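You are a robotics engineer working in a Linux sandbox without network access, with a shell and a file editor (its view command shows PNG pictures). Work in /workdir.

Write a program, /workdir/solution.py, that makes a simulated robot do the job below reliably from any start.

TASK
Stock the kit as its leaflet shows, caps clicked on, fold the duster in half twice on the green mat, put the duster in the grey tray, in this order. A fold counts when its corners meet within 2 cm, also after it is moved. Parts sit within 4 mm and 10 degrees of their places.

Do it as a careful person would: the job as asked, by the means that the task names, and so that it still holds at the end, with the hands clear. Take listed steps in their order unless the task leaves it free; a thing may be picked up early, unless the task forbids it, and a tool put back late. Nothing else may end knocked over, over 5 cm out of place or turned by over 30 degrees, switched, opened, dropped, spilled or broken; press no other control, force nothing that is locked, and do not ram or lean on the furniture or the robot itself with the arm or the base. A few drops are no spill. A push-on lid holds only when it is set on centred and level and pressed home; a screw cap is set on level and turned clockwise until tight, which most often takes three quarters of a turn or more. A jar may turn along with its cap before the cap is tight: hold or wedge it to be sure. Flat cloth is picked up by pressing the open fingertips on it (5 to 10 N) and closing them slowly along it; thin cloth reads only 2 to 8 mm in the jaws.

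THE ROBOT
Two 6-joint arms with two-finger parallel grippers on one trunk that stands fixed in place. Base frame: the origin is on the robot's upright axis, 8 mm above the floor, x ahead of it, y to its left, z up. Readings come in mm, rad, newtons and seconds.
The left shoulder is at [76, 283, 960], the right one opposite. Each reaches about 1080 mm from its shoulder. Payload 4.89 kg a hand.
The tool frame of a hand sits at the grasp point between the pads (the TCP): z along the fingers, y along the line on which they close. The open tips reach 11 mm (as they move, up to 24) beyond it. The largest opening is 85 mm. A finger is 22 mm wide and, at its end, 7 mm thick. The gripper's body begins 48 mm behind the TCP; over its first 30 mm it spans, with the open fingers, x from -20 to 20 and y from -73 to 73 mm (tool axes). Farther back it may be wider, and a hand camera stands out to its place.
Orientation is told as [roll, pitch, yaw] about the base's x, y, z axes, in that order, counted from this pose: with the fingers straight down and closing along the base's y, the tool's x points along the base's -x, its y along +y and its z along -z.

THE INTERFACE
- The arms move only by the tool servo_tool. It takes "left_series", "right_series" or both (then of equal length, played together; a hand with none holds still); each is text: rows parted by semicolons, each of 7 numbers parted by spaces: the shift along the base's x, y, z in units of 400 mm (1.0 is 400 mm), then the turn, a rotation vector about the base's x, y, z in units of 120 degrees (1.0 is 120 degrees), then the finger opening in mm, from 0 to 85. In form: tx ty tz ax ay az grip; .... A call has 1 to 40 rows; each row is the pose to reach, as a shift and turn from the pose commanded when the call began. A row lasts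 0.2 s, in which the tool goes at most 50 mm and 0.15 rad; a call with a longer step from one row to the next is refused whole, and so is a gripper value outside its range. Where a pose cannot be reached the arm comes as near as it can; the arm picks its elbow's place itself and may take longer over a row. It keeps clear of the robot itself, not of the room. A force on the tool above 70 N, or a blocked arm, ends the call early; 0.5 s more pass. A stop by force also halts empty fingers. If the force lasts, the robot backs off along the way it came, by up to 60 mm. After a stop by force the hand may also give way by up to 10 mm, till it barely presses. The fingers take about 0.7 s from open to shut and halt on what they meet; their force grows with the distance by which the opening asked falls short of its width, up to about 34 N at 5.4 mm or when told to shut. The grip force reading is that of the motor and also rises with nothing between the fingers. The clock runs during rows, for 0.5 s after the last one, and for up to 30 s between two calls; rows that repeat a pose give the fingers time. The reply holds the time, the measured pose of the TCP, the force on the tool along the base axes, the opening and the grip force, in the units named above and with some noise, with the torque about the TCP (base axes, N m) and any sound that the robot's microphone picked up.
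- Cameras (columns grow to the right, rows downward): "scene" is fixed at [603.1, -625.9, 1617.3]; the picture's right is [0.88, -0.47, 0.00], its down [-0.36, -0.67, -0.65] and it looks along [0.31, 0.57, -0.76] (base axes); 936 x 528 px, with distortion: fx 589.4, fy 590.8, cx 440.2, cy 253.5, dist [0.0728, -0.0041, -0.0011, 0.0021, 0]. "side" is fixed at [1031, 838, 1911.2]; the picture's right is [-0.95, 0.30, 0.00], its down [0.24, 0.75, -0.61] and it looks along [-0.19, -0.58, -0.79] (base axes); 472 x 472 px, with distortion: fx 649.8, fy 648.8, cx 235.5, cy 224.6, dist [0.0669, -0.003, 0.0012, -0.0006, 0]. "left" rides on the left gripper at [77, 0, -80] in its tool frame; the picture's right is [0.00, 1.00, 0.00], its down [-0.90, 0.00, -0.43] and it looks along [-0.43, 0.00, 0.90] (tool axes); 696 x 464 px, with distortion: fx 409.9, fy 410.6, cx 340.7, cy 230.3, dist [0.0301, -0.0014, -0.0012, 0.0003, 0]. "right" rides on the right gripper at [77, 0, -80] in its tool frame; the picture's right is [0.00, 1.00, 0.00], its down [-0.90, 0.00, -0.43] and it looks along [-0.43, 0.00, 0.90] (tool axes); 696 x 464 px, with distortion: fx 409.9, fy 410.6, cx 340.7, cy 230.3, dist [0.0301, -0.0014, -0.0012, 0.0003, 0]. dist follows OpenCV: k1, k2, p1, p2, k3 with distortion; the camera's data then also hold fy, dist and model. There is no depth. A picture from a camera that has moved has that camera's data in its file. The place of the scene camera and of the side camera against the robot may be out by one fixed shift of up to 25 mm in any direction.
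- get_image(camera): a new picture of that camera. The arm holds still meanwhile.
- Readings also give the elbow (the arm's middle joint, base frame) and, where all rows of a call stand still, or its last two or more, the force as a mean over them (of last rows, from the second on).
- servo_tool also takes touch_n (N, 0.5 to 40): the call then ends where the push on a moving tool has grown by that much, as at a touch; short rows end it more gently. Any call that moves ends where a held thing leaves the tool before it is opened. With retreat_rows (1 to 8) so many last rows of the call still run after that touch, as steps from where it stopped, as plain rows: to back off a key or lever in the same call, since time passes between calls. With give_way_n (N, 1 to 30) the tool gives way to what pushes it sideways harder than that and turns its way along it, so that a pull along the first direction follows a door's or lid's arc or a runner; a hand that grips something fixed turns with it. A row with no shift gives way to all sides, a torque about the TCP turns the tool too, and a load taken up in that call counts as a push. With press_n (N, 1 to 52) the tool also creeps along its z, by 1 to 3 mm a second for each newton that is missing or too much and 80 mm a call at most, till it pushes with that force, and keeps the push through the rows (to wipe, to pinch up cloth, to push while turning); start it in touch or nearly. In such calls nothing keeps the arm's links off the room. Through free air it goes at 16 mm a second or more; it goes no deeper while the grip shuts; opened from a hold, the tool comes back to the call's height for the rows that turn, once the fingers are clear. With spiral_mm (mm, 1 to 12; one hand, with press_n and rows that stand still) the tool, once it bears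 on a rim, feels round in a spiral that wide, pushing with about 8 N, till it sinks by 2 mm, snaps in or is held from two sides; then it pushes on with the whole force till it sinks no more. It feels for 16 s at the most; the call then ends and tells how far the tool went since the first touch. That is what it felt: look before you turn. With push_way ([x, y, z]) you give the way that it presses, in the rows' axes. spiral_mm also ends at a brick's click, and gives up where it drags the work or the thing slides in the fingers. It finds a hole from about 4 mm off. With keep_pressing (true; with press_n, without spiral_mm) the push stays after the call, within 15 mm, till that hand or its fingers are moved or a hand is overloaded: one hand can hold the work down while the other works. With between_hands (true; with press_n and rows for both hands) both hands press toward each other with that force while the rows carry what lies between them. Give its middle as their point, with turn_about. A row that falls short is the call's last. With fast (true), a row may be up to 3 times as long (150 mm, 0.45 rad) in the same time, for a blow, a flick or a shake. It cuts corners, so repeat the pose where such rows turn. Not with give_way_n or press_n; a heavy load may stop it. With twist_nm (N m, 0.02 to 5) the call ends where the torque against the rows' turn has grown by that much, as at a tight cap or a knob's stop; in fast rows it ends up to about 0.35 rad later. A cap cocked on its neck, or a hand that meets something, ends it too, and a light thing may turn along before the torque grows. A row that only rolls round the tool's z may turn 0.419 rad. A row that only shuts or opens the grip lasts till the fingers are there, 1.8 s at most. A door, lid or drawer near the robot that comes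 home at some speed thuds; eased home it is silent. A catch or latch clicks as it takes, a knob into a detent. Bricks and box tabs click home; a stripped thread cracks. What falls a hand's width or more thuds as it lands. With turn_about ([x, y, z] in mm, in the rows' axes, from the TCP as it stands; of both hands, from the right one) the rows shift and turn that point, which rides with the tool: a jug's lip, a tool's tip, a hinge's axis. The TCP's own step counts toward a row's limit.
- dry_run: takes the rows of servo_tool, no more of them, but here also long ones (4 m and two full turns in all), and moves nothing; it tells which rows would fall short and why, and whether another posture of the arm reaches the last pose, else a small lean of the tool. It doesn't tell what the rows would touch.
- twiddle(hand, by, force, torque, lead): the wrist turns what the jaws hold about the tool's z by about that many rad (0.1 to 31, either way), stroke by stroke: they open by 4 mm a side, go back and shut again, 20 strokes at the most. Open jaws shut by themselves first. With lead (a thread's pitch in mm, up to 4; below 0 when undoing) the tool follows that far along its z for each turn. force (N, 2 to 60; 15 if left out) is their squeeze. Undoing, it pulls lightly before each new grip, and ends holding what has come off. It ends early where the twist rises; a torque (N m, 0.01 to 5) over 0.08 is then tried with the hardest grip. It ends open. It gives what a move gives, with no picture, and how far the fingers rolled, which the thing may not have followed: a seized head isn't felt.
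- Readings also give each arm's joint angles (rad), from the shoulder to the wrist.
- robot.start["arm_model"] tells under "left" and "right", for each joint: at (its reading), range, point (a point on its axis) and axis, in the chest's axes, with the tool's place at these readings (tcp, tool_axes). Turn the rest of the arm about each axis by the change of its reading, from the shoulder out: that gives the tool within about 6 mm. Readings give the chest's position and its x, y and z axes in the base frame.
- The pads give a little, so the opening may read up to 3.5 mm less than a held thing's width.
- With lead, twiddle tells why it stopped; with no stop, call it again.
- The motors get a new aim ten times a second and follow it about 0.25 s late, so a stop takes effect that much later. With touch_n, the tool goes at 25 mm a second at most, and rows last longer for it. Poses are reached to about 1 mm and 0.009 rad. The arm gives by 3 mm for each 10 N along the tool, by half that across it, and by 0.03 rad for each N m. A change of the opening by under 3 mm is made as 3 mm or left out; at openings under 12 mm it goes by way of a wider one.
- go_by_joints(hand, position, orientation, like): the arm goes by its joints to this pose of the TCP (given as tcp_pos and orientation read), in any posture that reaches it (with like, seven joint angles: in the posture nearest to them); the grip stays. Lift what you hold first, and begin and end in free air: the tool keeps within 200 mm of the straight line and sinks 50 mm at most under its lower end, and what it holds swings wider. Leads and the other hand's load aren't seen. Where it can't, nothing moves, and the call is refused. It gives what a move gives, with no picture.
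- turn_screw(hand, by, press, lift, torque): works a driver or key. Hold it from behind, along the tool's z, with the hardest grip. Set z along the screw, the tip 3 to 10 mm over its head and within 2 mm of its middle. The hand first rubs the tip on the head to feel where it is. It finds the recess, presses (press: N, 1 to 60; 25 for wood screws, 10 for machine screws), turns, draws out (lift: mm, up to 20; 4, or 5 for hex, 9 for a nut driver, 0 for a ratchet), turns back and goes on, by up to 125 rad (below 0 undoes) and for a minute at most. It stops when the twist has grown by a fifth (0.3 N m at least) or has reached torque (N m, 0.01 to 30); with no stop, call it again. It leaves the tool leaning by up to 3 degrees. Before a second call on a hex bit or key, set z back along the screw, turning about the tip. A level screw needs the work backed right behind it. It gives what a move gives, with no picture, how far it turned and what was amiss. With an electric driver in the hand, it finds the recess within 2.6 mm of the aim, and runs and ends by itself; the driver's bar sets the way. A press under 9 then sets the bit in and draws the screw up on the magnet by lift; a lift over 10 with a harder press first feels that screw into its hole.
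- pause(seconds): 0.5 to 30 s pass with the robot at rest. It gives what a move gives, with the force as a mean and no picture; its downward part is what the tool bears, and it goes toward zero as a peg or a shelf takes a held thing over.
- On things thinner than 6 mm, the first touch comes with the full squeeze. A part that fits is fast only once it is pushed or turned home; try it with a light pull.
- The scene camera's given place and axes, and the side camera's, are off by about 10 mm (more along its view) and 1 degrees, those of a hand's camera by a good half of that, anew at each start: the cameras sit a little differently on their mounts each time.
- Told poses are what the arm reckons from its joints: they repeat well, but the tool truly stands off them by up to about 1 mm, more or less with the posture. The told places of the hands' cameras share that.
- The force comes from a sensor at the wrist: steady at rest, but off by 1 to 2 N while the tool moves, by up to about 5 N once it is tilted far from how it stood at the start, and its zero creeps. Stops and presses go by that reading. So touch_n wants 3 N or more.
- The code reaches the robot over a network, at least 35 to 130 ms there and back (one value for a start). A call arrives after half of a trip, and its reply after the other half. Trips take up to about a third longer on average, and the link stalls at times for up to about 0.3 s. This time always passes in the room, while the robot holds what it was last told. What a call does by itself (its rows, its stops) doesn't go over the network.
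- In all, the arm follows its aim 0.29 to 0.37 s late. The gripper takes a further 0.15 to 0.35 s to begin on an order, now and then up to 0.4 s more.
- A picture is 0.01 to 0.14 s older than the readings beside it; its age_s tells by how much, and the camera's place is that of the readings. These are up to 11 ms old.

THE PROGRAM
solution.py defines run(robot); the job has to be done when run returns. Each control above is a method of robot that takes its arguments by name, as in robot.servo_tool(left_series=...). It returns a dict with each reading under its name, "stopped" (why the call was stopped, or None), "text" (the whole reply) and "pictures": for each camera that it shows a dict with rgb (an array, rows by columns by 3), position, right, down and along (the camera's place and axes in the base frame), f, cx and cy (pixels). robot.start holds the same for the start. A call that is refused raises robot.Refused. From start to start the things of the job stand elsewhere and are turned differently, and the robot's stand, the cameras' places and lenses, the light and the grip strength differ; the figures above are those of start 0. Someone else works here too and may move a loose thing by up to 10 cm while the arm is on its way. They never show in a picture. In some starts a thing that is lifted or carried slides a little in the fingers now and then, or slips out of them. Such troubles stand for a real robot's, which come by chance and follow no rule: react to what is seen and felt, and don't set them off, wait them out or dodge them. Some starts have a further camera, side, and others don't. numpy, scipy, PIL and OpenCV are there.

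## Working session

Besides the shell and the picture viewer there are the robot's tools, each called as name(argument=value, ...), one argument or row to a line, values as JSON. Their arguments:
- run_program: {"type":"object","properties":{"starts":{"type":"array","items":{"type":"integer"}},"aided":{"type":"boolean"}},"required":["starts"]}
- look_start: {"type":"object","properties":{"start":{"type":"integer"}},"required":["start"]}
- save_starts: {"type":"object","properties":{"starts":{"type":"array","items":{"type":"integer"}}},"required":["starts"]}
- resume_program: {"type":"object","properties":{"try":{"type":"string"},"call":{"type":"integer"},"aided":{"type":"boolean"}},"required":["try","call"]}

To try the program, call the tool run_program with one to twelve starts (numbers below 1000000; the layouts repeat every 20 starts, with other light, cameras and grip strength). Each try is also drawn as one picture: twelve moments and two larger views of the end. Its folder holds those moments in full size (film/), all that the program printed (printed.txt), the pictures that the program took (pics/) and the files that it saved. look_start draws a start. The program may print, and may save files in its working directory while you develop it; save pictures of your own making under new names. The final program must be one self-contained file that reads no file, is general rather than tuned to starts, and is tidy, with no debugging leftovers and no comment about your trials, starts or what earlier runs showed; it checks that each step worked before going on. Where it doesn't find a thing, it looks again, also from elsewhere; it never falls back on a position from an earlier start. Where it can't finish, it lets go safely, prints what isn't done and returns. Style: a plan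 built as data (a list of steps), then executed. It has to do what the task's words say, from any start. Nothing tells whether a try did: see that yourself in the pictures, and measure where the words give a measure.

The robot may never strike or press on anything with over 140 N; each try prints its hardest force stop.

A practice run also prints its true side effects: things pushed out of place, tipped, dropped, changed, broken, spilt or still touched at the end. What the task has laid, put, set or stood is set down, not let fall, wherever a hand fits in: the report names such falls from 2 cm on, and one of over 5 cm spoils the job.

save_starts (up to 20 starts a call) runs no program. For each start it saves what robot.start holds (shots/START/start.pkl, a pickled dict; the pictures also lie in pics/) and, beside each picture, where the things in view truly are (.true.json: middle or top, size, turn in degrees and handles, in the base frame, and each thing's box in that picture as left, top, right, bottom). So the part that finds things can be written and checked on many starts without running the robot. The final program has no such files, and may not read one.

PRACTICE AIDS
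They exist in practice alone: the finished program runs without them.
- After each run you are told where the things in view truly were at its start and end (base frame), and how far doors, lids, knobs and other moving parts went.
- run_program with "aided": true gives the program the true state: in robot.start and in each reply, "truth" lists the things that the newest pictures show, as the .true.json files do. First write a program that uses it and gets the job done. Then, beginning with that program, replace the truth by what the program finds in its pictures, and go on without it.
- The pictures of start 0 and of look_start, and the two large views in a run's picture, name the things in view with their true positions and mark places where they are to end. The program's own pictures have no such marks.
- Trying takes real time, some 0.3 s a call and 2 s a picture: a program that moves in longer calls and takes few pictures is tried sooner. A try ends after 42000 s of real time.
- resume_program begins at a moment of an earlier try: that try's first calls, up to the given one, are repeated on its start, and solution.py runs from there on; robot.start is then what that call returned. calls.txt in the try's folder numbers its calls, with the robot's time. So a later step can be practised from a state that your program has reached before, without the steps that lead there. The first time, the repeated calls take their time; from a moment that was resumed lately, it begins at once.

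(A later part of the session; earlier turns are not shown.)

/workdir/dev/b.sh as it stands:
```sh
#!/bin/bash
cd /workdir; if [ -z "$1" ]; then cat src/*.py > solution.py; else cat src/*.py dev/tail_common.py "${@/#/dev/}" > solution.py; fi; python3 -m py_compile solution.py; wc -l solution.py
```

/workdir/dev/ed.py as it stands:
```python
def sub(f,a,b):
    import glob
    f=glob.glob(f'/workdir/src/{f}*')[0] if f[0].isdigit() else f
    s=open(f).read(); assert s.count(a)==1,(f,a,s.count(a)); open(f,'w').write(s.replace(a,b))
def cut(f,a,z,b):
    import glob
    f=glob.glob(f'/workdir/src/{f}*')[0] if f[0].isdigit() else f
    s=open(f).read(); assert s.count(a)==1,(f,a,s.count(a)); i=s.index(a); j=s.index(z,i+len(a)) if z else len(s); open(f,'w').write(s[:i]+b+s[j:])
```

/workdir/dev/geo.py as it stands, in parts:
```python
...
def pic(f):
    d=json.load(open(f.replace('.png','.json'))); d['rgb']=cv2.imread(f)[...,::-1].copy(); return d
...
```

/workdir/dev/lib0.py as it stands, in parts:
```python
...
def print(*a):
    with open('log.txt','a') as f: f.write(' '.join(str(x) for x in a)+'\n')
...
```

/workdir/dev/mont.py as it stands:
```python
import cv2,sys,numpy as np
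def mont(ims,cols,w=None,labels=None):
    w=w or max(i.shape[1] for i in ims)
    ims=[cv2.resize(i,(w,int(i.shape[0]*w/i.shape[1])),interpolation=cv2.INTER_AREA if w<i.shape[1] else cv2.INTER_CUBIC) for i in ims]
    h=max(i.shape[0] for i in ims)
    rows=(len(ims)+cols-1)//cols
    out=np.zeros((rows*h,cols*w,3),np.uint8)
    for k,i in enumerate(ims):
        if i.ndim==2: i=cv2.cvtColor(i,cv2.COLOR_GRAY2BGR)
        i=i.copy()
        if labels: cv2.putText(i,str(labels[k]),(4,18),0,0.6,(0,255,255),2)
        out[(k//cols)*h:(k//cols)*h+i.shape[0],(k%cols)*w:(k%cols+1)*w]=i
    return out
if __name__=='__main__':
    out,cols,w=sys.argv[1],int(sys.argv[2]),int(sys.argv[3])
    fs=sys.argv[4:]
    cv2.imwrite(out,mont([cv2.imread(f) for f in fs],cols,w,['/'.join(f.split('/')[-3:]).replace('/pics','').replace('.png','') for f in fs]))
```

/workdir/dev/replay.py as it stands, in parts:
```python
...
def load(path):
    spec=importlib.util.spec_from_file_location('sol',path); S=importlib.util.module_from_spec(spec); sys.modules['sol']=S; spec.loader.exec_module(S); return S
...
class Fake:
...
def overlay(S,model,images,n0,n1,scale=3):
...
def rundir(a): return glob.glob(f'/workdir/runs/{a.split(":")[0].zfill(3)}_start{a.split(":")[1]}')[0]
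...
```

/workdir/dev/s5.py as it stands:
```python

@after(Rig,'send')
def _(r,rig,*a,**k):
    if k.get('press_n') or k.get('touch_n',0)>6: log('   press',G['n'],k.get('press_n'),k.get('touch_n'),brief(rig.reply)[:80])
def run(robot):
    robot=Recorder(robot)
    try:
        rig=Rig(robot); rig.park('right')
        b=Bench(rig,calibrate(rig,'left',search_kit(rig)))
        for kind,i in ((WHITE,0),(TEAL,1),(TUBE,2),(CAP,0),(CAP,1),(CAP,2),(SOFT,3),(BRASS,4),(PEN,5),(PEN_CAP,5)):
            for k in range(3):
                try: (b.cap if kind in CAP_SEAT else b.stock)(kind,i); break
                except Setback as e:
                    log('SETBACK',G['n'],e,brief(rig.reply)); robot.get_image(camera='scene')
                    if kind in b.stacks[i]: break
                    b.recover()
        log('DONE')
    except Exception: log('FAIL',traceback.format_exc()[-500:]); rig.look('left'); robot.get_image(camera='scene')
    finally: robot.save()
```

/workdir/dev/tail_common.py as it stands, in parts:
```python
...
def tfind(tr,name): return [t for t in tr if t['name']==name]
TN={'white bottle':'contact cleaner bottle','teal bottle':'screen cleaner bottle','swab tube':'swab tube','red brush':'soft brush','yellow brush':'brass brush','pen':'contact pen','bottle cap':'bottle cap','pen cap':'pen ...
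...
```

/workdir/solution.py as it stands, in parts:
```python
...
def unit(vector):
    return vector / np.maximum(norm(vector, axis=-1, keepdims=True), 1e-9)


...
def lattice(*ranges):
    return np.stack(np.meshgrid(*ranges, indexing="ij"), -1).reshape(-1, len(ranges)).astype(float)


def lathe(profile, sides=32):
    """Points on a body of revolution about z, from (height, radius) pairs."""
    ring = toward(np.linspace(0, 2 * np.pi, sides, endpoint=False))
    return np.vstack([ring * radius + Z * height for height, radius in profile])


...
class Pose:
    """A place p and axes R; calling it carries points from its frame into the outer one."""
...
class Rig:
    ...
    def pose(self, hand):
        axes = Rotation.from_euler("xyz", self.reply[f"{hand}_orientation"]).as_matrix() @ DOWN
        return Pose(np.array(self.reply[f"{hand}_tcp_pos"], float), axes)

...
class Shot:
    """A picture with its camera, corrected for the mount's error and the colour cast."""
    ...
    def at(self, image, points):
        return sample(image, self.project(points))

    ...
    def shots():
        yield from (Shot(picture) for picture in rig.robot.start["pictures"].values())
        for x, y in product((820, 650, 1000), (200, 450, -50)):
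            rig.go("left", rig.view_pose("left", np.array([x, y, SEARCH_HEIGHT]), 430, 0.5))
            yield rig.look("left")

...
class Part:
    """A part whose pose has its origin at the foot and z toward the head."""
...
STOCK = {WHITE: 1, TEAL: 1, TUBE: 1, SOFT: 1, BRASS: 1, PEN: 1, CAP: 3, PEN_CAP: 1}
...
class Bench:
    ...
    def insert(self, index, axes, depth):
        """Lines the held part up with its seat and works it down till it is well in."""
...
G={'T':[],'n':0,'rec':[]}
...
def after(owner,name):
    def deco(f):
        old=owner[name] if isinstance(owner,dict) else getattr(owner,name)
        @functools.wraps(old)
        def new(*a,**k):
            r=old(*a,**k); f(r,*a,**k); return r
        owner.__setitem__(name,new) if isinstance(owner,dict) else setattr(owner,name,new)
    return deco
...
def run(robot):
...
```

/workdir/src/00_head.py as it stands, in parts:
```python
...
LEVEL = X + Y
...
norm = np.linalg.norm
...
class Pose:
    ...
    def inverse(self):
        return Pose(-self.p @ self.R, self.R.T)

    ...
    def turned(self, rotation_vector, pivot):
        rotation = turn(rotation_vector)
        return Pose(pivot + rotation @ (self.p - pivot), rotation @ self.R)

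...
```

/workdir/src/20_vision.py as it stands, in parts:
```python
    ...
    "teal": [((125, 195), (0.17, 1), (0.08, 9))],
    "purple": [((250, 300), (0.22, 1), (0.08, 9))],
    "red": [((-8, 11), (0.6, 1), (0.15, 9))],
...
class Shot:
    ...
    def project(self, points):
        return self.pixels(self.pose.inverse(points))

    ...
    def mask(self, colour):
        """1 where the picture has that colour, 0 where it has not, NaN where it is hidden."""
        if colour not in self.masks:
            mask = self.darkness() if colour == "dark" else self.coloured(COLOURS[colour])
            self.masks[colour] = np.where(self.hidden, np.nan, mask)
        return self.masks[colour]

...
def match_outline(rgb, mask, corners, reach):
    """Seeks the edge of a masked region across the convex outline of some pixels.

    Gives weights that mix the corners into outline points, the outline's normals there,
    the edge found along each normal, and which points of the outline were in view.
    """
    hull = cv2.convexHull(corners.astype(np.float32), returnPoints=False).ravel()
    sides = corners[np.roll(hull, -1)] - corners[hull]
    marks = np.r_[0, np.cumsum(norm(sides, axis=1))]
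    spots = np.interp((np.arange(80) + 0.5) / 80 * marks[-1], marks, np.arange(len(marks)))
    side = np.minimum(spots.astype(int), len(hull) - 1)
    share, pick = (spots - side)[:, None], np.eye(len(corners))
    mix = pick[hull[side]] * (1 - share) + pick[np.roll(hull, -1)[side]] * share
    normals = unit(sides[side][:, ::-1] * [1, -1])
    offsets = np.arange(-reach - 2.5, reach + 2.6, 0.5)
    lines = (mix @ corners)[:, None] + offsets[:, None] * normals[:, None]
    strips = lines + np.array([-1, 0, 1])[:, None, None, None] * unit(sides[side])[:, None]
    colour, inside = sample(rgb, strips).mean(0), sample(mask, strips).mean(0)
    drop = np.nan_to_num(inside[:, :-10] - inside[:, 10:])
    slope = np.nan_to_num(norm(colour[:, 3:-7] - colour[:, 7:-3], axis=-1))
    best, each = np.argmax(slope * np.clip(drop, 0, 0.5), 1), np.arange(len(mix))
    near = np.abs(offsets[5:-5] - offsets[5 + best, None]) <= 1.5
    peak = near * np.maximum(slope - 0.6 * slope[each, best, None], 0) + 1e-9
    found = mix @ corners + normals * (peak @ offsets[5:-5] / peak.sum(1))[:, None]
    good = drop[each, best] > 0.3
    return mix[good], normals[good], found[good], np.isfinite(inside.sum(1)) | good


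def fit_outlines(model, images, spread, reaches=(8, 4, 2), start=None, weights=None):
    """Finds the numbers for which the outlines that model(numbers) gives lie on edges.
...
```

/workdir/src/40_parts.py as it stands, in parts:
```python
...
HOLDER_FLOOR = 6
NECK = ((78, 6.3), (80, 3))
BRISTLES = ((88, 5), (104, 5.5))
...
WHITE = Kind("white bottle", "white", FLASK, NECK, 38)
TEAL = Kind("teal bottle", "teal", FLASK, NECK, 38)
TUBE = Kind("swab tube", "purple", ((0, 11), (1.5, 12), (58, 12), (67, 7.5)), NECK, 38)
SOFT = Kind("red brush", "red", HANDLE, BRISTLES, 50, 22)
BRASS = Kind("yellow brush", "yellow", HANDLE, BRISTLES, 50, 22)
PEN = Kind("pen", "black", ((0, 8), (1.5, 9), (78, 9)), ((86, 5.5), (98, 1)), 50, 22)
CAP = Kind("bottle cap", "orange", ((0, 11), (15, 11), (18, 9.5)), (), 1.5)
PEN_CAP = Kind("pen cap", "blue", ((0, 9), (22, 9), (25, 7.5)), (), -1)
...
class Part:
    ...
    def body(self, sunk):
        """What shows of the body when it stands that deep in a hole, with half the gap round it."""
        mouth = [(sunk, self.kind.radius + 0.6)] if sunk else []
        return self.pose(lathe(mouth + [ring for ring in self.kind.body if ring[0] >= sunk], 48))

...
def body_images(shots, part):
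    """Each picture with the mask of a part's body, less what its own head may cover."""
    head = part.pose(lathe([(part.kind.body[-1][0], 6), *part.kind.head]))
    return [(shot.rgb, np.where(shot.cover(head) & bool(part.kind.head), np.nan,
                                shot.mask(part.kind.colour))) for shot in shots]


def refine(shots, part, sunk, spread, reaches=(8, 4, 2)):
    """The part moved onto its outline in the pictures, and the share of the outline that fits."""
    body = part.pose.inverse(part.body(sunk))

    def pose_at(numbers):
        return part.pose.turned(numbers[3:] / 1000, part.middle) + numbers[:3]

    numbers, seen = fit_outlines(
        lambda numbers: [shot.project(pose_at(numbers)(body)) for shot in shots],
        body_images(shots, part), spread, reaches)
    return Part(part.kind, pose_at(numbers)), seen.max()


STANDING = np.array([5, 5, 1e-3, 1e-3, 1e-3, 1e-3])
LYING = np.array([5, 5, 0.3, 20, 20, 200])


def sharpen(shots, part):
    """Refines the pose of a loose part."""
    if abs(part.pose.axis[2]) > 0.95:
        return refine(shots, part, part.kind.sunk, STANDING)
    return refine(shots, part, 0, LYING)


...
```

```bash
cd /workdir && cat > dev/t12.py <<'EOF'
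import sys; sys.path.insert(0,'/workdir/dev')
from replay import *
from multiprocessing import Pool
def job(a):
    d=rundir(a); S=load(d+'/solution.py'); S.G['replay']=True; S.log=lambda *a:None; out=[]
    def rec(tag,shot,part,*x):
        f=F.ids[max(i for i in F.ids if i<=S.G['n'])]; out.append(dict(tag=tag,run=a,n=S.G['n'],file=f'{d}/pics/{f:03d}_left.png',cam=(shot.pose.p,shot.pose.R),gain=RIG[0].gain['left'],hidden=np.packbits(shot.hidden),kind=part.kind.name,pose=(part.pose.p,part.pose.R),T=S.G['T']))
    RIG=[]
    S.after(S.Rig,'look')(lambda r,rig,*a: RIG.append(rig))
    S.after(vars(S),'bore_shade')(lambda r,shot,cap: rec('bore',shot,cap))
    S.after(vars(S),'sharpen')(lambda r,shots,part: len(shots)==1 and rec('close',shots[0],part))
    F=Fake(d)
    try: S.run(F)
    except End: pass
    return out
if __name__=='__main__':
    R=sum(Pool(2).map(job,sys.argv[1:]),[]); pickle.dump(R,open('/tmp/cases.pkl','wb')); print(len(R))
EOF
time python3 dev/t12.py 21:3 21:13 22:2 22:6 22:7 22:9 22:10 22:18
cat > dev/t13.py <<'EOF'
import sys; sys.path.insert(0,'/workdir'); sys.path.insert(0,'/workdir/dev')
from solution import *
from geo import pic
from mont import mont
K={k.name:k for k in STOCK}
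def cases(tag):
    for c in pickle.load(open('/tmp/cases.pkl','rb')):
        if c['tag']==tag:
            sh=Shot(pic(c['file']),gain=c['gain']); sh.pose=Pose(*c['cam']); sh.hidden=np.unpackbits(c['hidden']).reshape(464,696)>0; G['T']=c['T']
            yield c,sh,Part(K[c['kind']],Pose(*c['pose']))
if __name__=='__main__':
  ims=[]
  for c,sh,cap in cases('bore'):
    side=unit(np.cross(cap.pose.axis,Z)); g=lattice(np.arange(14,-14,-.1),np.arange(-14,14,.1))
    im=sh.at(sh.rgb,cap.pose.p+g[:,:1]*Z+g[:,1:]*side).reshape(280,280,3); ims.append((np.clip(im,0,1)**.6*255).astype(np.uint8)[...,::-1].copy()); cv2.circle(ims[-1],(140,140),73,(0,255,0)); cv2.circle(ims[-1],(140,140),30,(0,255,0))
    print(c['run'],round(unit(cap.pose.p-sh.pose.p)@cap.pose.axis,2),np.array([np.median(sh.at(sh.rgb,cap.pose(lathe([(0,r)])))[:,2]) for r in (1,2,3,4,5,6,7,7.5,8)]))
  cv2.imwrite('/tmp/m.png',mont(ims,5))
EOF
python3 dev/t13.py
```

```text
106
21:3 0.63 [0.2  0.2  0.2  0.21 0.23 0.35 0.35 0.35 0.33]
21:13 0.69 [0.28 0.28 0.28 0.29 0.29 0.29 0.28 0.28 0.27]
22:2 0.69 [0.36 0.36 0.36 0.35 0.36 0.37 0.36 0.35 0.33]
22:2 0.69 [0.34 0.34 0.34 0.34 0.35 0.35 0.34 0.33 0.31]
22:2 0.69 [0.36 0.36 0.36 0.37 0.37 0.38 0.37 0.35 0.33]
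22:7 0.76 [0.09 0.09 0.1  0.1  0.12 0.23 0.27 0.26 0.25]
22:7 0.68 [0.26 0.25 0.25 0.25 0.25 0.26 0.29 0.29 0.28]
22:10 0.67 [0.23 0.24 0.24 0.23 0.24 0.24 0.25 0.26 0.25]
22:18 0.64 [0.1  0.11 0.11 0.11 0.13 0.21 0.24 0.23 0.22]
22:18 0.67 [0.19 0.19 0.19 0.19 0.27 0.38 0.38 0.37 0.35]
real	1m37.341s
user	3m2.327s
sys	0m1.885s
```

View /tmp/m.png

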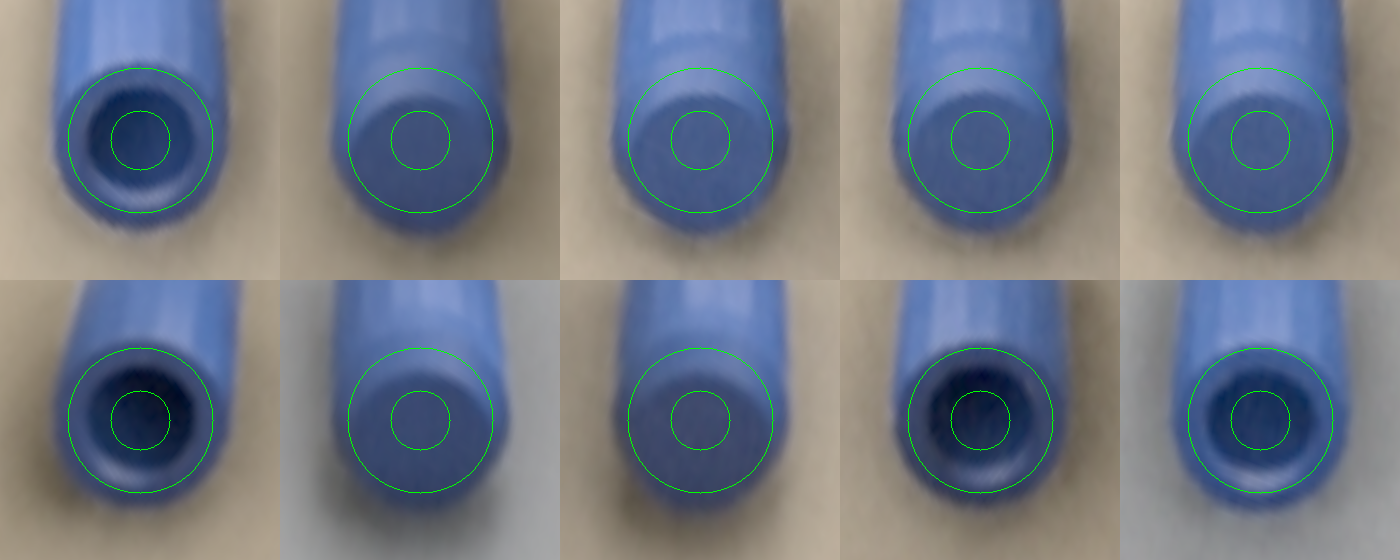

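```bash
cd /workdir && cat > dev/t14.py <<'EOF'
from t13 import *
from collections import defaultdict
E=defaultdict(list)
for c,sh,part in cases('close'):
    if part.kind is PEN_CAP: continue
    q,fit=sharpen([sh],part); cen=q.pose(Z*q.kind.length/2); t=min(tfind(c['T'],TN[q.kind.name]),key=lambda t:norm(t['centre']-cen)); d=cen-t['centre']; v=unit((cen-sh.pose.p)*LEVEL)
    E[q.kind.name].append((d@v,d@np.cross(Z,v),fit))
for k,v in E.items():
    v=np.array(v); print(k); print('  along',v[:,0].round(1)); print('  fit',v[:,2].min(),v[:,2].mean(),'across',np.abs(v[:,1]).max())
EOF
cd dev; python3 t14.py; cd ..; python3 - <<'EOF'
import sys; sys.path.insert(0,'/workdir/dev')
from ed import *
sub('20','((250, 300), (0.22, 1), (0.08, 9))','((250, 310), (0.15, 1), (0.08, 9)), ((-50, -10), (0.1, 0.3), (0.08, 9))')
sub('20','''    good = drop[each, best] > 0.3
''','''    good = (drop[each, best] > 0.3) & (slope[each, best] > 0.25 * np.percentile(slope[each, best], 80))
''')
cut('40','def refine(','STANDING =','''def refine(shots, part, sunk, spread, reaches=(8, 4, 2)):
    """The part moved onto its outline in the pictures, and the share of the outline that fits."""
    solids, images = [part.pose.inverse(part.body(sunk))], body_images(shots, part)
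    if part.kind.head is NECK:
        solids.append(lathe(NECK))
        images += [(shot.rgb, shot.mask("white")) for shot in shots]

    def pose_at(numbers):
        return part.pose.turned(numbers[3:] / 1000, part.middle) + numbers[:3]

    numbers, seen = fit_outlines(
        lambda numbers: [shot.project(pose_at(numbers)(solid)) for solid in solids for shot in shots],
        images, spread, reaches)
    return Part(part.kind, pose_at(numbers)), seen[:len(shots)].max()


''')
sub('40','NECK = ((78, 6.3), (80, 3))','NECK = ((66, 6.3), (77, 6.3), (80, 4))')
EOF
dev/b.sh s5.py; cd dev; python3 t14.py
```

```text
white bottle
  along [0.8 2.  2.2 0.5 2.7 2.2 1.5 2.5]
  fit 0.4782608695652174 0.6367117864189971 across 0.6266470165769287
teal bottle
  along [ 1.7 -0.1  2.6  1.2  1.3  1.2  3.7  3. ]
  fit 0.5652173913043478 0.6366207617972683 across 0.8198409055957357
swab tube
  along [1.8 1.8 6.8 2.9 5.  5.7 5.8 3.8 1.2 7.2 7.2]
  fit 0.41935483870967744 0.6069713712420669 across 1.5654417347476488
bottle cap
  along [1.  1.5 1.  1.4 2.3 2.1 1.3 0.9 1.1 0.3 0.3 1.4 1.3 1.2 1.2 1.5 0.7 1.1 1.1 1.  1.2 2.5 1.6 2.1 1.7]
  fit 0.7625 0.9375 across 1.165201930979836
red brush
  along [-0.5  0.9 -0.5 -0.4 -1.2  0.2 -0.2]
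  fit 0.6129032258064516 0.6585198137792808 across 1.2139295676076647
yellow brush
  along [-0.5  0.1 -0.8 -0.3 -1.9  0.3 -0.5]
  fit 0.7115384615384616 0.8051830459050955 across 1.0042418528586259
pen
  along [-0.3 -0.5 -0.4 -0.6 -1.5  0.2 -0.2]
  fit 0.559322033898305 0.6039953517593312 across 0.5104368917915241
1169 solution.py
white bottle
  along [0.7 2.8 2.3 0.5 1.8 1.8 1.7 1.4]
  fit 0.34285714285714286 0.5972575070477704 across 0.6745976167683678
teal bottle
  along [ 1.2 -0.   2.1  0.8  4.9  0.8  3.4  2.5]
  fit 0.5072463768115942 0.5919549908144519 across 0.7596016345865517
swab tube
  along [1.9 7.2 2.3 1.4 1.3 2.1 2.9 1.4 3.  2.4 2. ]
  fit 0.5384615384615384 0.6029019848130814 across 1.06652391917075
bottle cap
  along [1.  1.5 1.  1.4 2.3 2.1 1.3 0.9 1.1 0.3 0.3 1.4 1.3 1.2 1.2 1.5 0.7 1.  1.1 1.  1.2 2.5 1.6 2.1 1.7]
  fit 0.775 0.936 across 1.169021797272353
red brush
  along [-0.5  0.9 -0.5 -0.4 -1.2  0.2 -0.3]
  fit 0.6065573770491803 0.6471375337371479 across 1.2139295676076647
yellow brush
  along [-0.5  0.1 -0.8 -0.3 -1.9  0.3 -0.5]
  fit 0.66 0.7973235606191398 across 0.992003476666441
pen
  along [-0.3 -0.5 -0.4 -0.6 -1.5  0.2 -0.2]
  fit 0.559322033898305 0.6090393200508862 across 0.4082779104010835
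```

```bash
cd /workdir && cat > dev/t15.py <<'EOF'
from t13 import *
import solution as S
from replay import overlay
old=S.fit_outlines; last=[]
def new(model,images,spread,*a,**k):
    r=old(model,images,spread,*a,**k); last[:]=[overlay(S,model,images,0*r[0],r[0])[0],r[0]]; return r
S.fit_outlines=new; ims=[]; labs=[]
for c,sh,part in cases('close'):
    if part.kind.head is not NECK: continue
    q,fit=sharpen([sh],part); cen=q.pose(Z*q.kind.length/2); t=min(tfind(c['T'],TN[q.kind.name]),key=lambda t:norm(t['centre']-cen)); d=cen-t['centre']; v=unit((cen-sh.pose.p)*LEVEL)
    if d@v>2.7 or fit<.5: ims.append(last[0]); labs.append(f"{c['run']} {d@v:.1f} {fit:.2f} moved {last[1][:3]@v:.1f}")
cv2.imwrite('/tmp/m.png',mont(ims,4,450,labs))
EOF
cd dev; python3 t15.py
```

```text
(no output)
```

View /tmp/m.png

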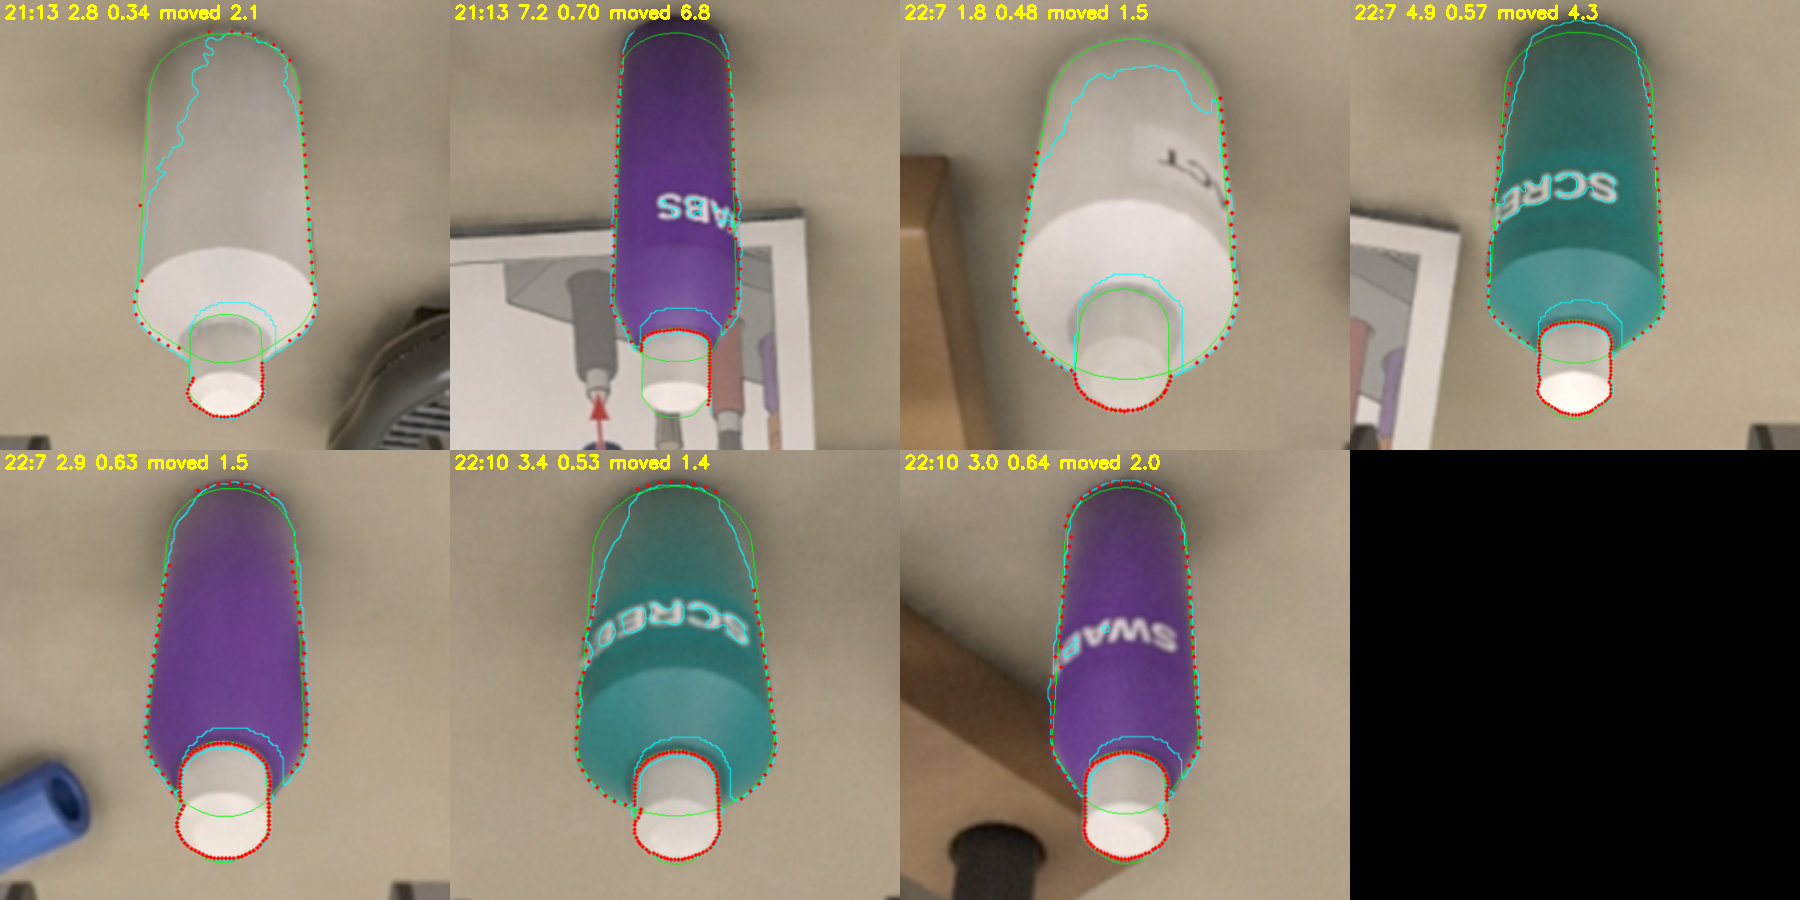

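```bash
cd /workdir && cat > dev/t16.py <<'EOF'
from t13 import *
C=list(cases('close'))
for kinds in ((WHITE,TEAL),(TUBE,),(CAP,),(SOFT,BRASS),(PEN,)):
    L=[]
    for c,sh,part in C:
        if part.kind in kinds:
            t=min(tfind(c['T'],TN[part.kind.name]),key=lambda t:norm(t['centre']-part.pose.p)); L.append((sh,Part(part.kind,Pose(t['centre']-Z*part.kind.length/2,np.eye(3)))))
    k=kinds[0]; body=np.array(k.body,float); neck=np.array(NECK,float); has=k.head is NECK; nb=body.size
    if k.sunk: body[0]=body[1]=(22,k.radius+.6)
    images=[]
    for sh,p in L: images+=body_images([sh],p)+([(sh.rgb,sh.mask('white'))] if has else [])
    def model(n):
        b=body+n[:nb].reshape(-1,2)
        if k.sunk: b[1]=b[0]
        B=lathe(b,48); N=lathe(neck+n[nb:nb+6].reshape(-1,2)); o=[]
        for (sh,p),d in zip(L,n[nb+6:].reshape(-1,2)): o+=[sh.project(p.pose(s)+np.r_[d,0]) for s in ((B,N) if has else (B,))]
        return o
    sp=np.r_[np.tile([2,.5],len(body)+3),[.15]*2*len(L)]; sp[0]=2 if k.sunk else .01
    n,seen=fit_outlines(model,images,sp,(6,3,2)); print(k.name,(body+n[:nb].reshape(-1,2)).ravel(),(neck+n[nb:nb+6].reshape(-1,2)).ravel() if has else '',seen.mean(),n[nb+6:].reshape(-1,2).mean(0))
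EOF
cd dev; time python3 t16.py
```

```text
white bottle [ 0.   14.57  3.34 15.96 60.95 15.88 68.12  8.12] [68.74  6.2  78.76  6.26 80.69  4.17] 0.6621966412094422 [ 0.11 -0.19]
swab tube [ 0.   10.48  1.17 11.52 60.1  11.98 68.75  7.72] [68.81  6.21 78.87  6.23 80.84  4.1 ] 0.8776023968382696 [ 0.11 -0.08]
bottle cap [ 0.01 10.27 16.24 11.01 17.92  9.53]  0.9555000000000001 [ 0.15 -0.02]
red brush [19.46  7.02 22.    7.6  75.48  6.82 78.    6.  ]  0.8741246914103236 [-0.05 -0.23]
pen [19.66  9.07 22.    9.6  77.33  8.66]  0.761833596867782 [-0.03 -0.23]
real	0m7.322s
user	0m6.870s
sys	0m0.523s
```

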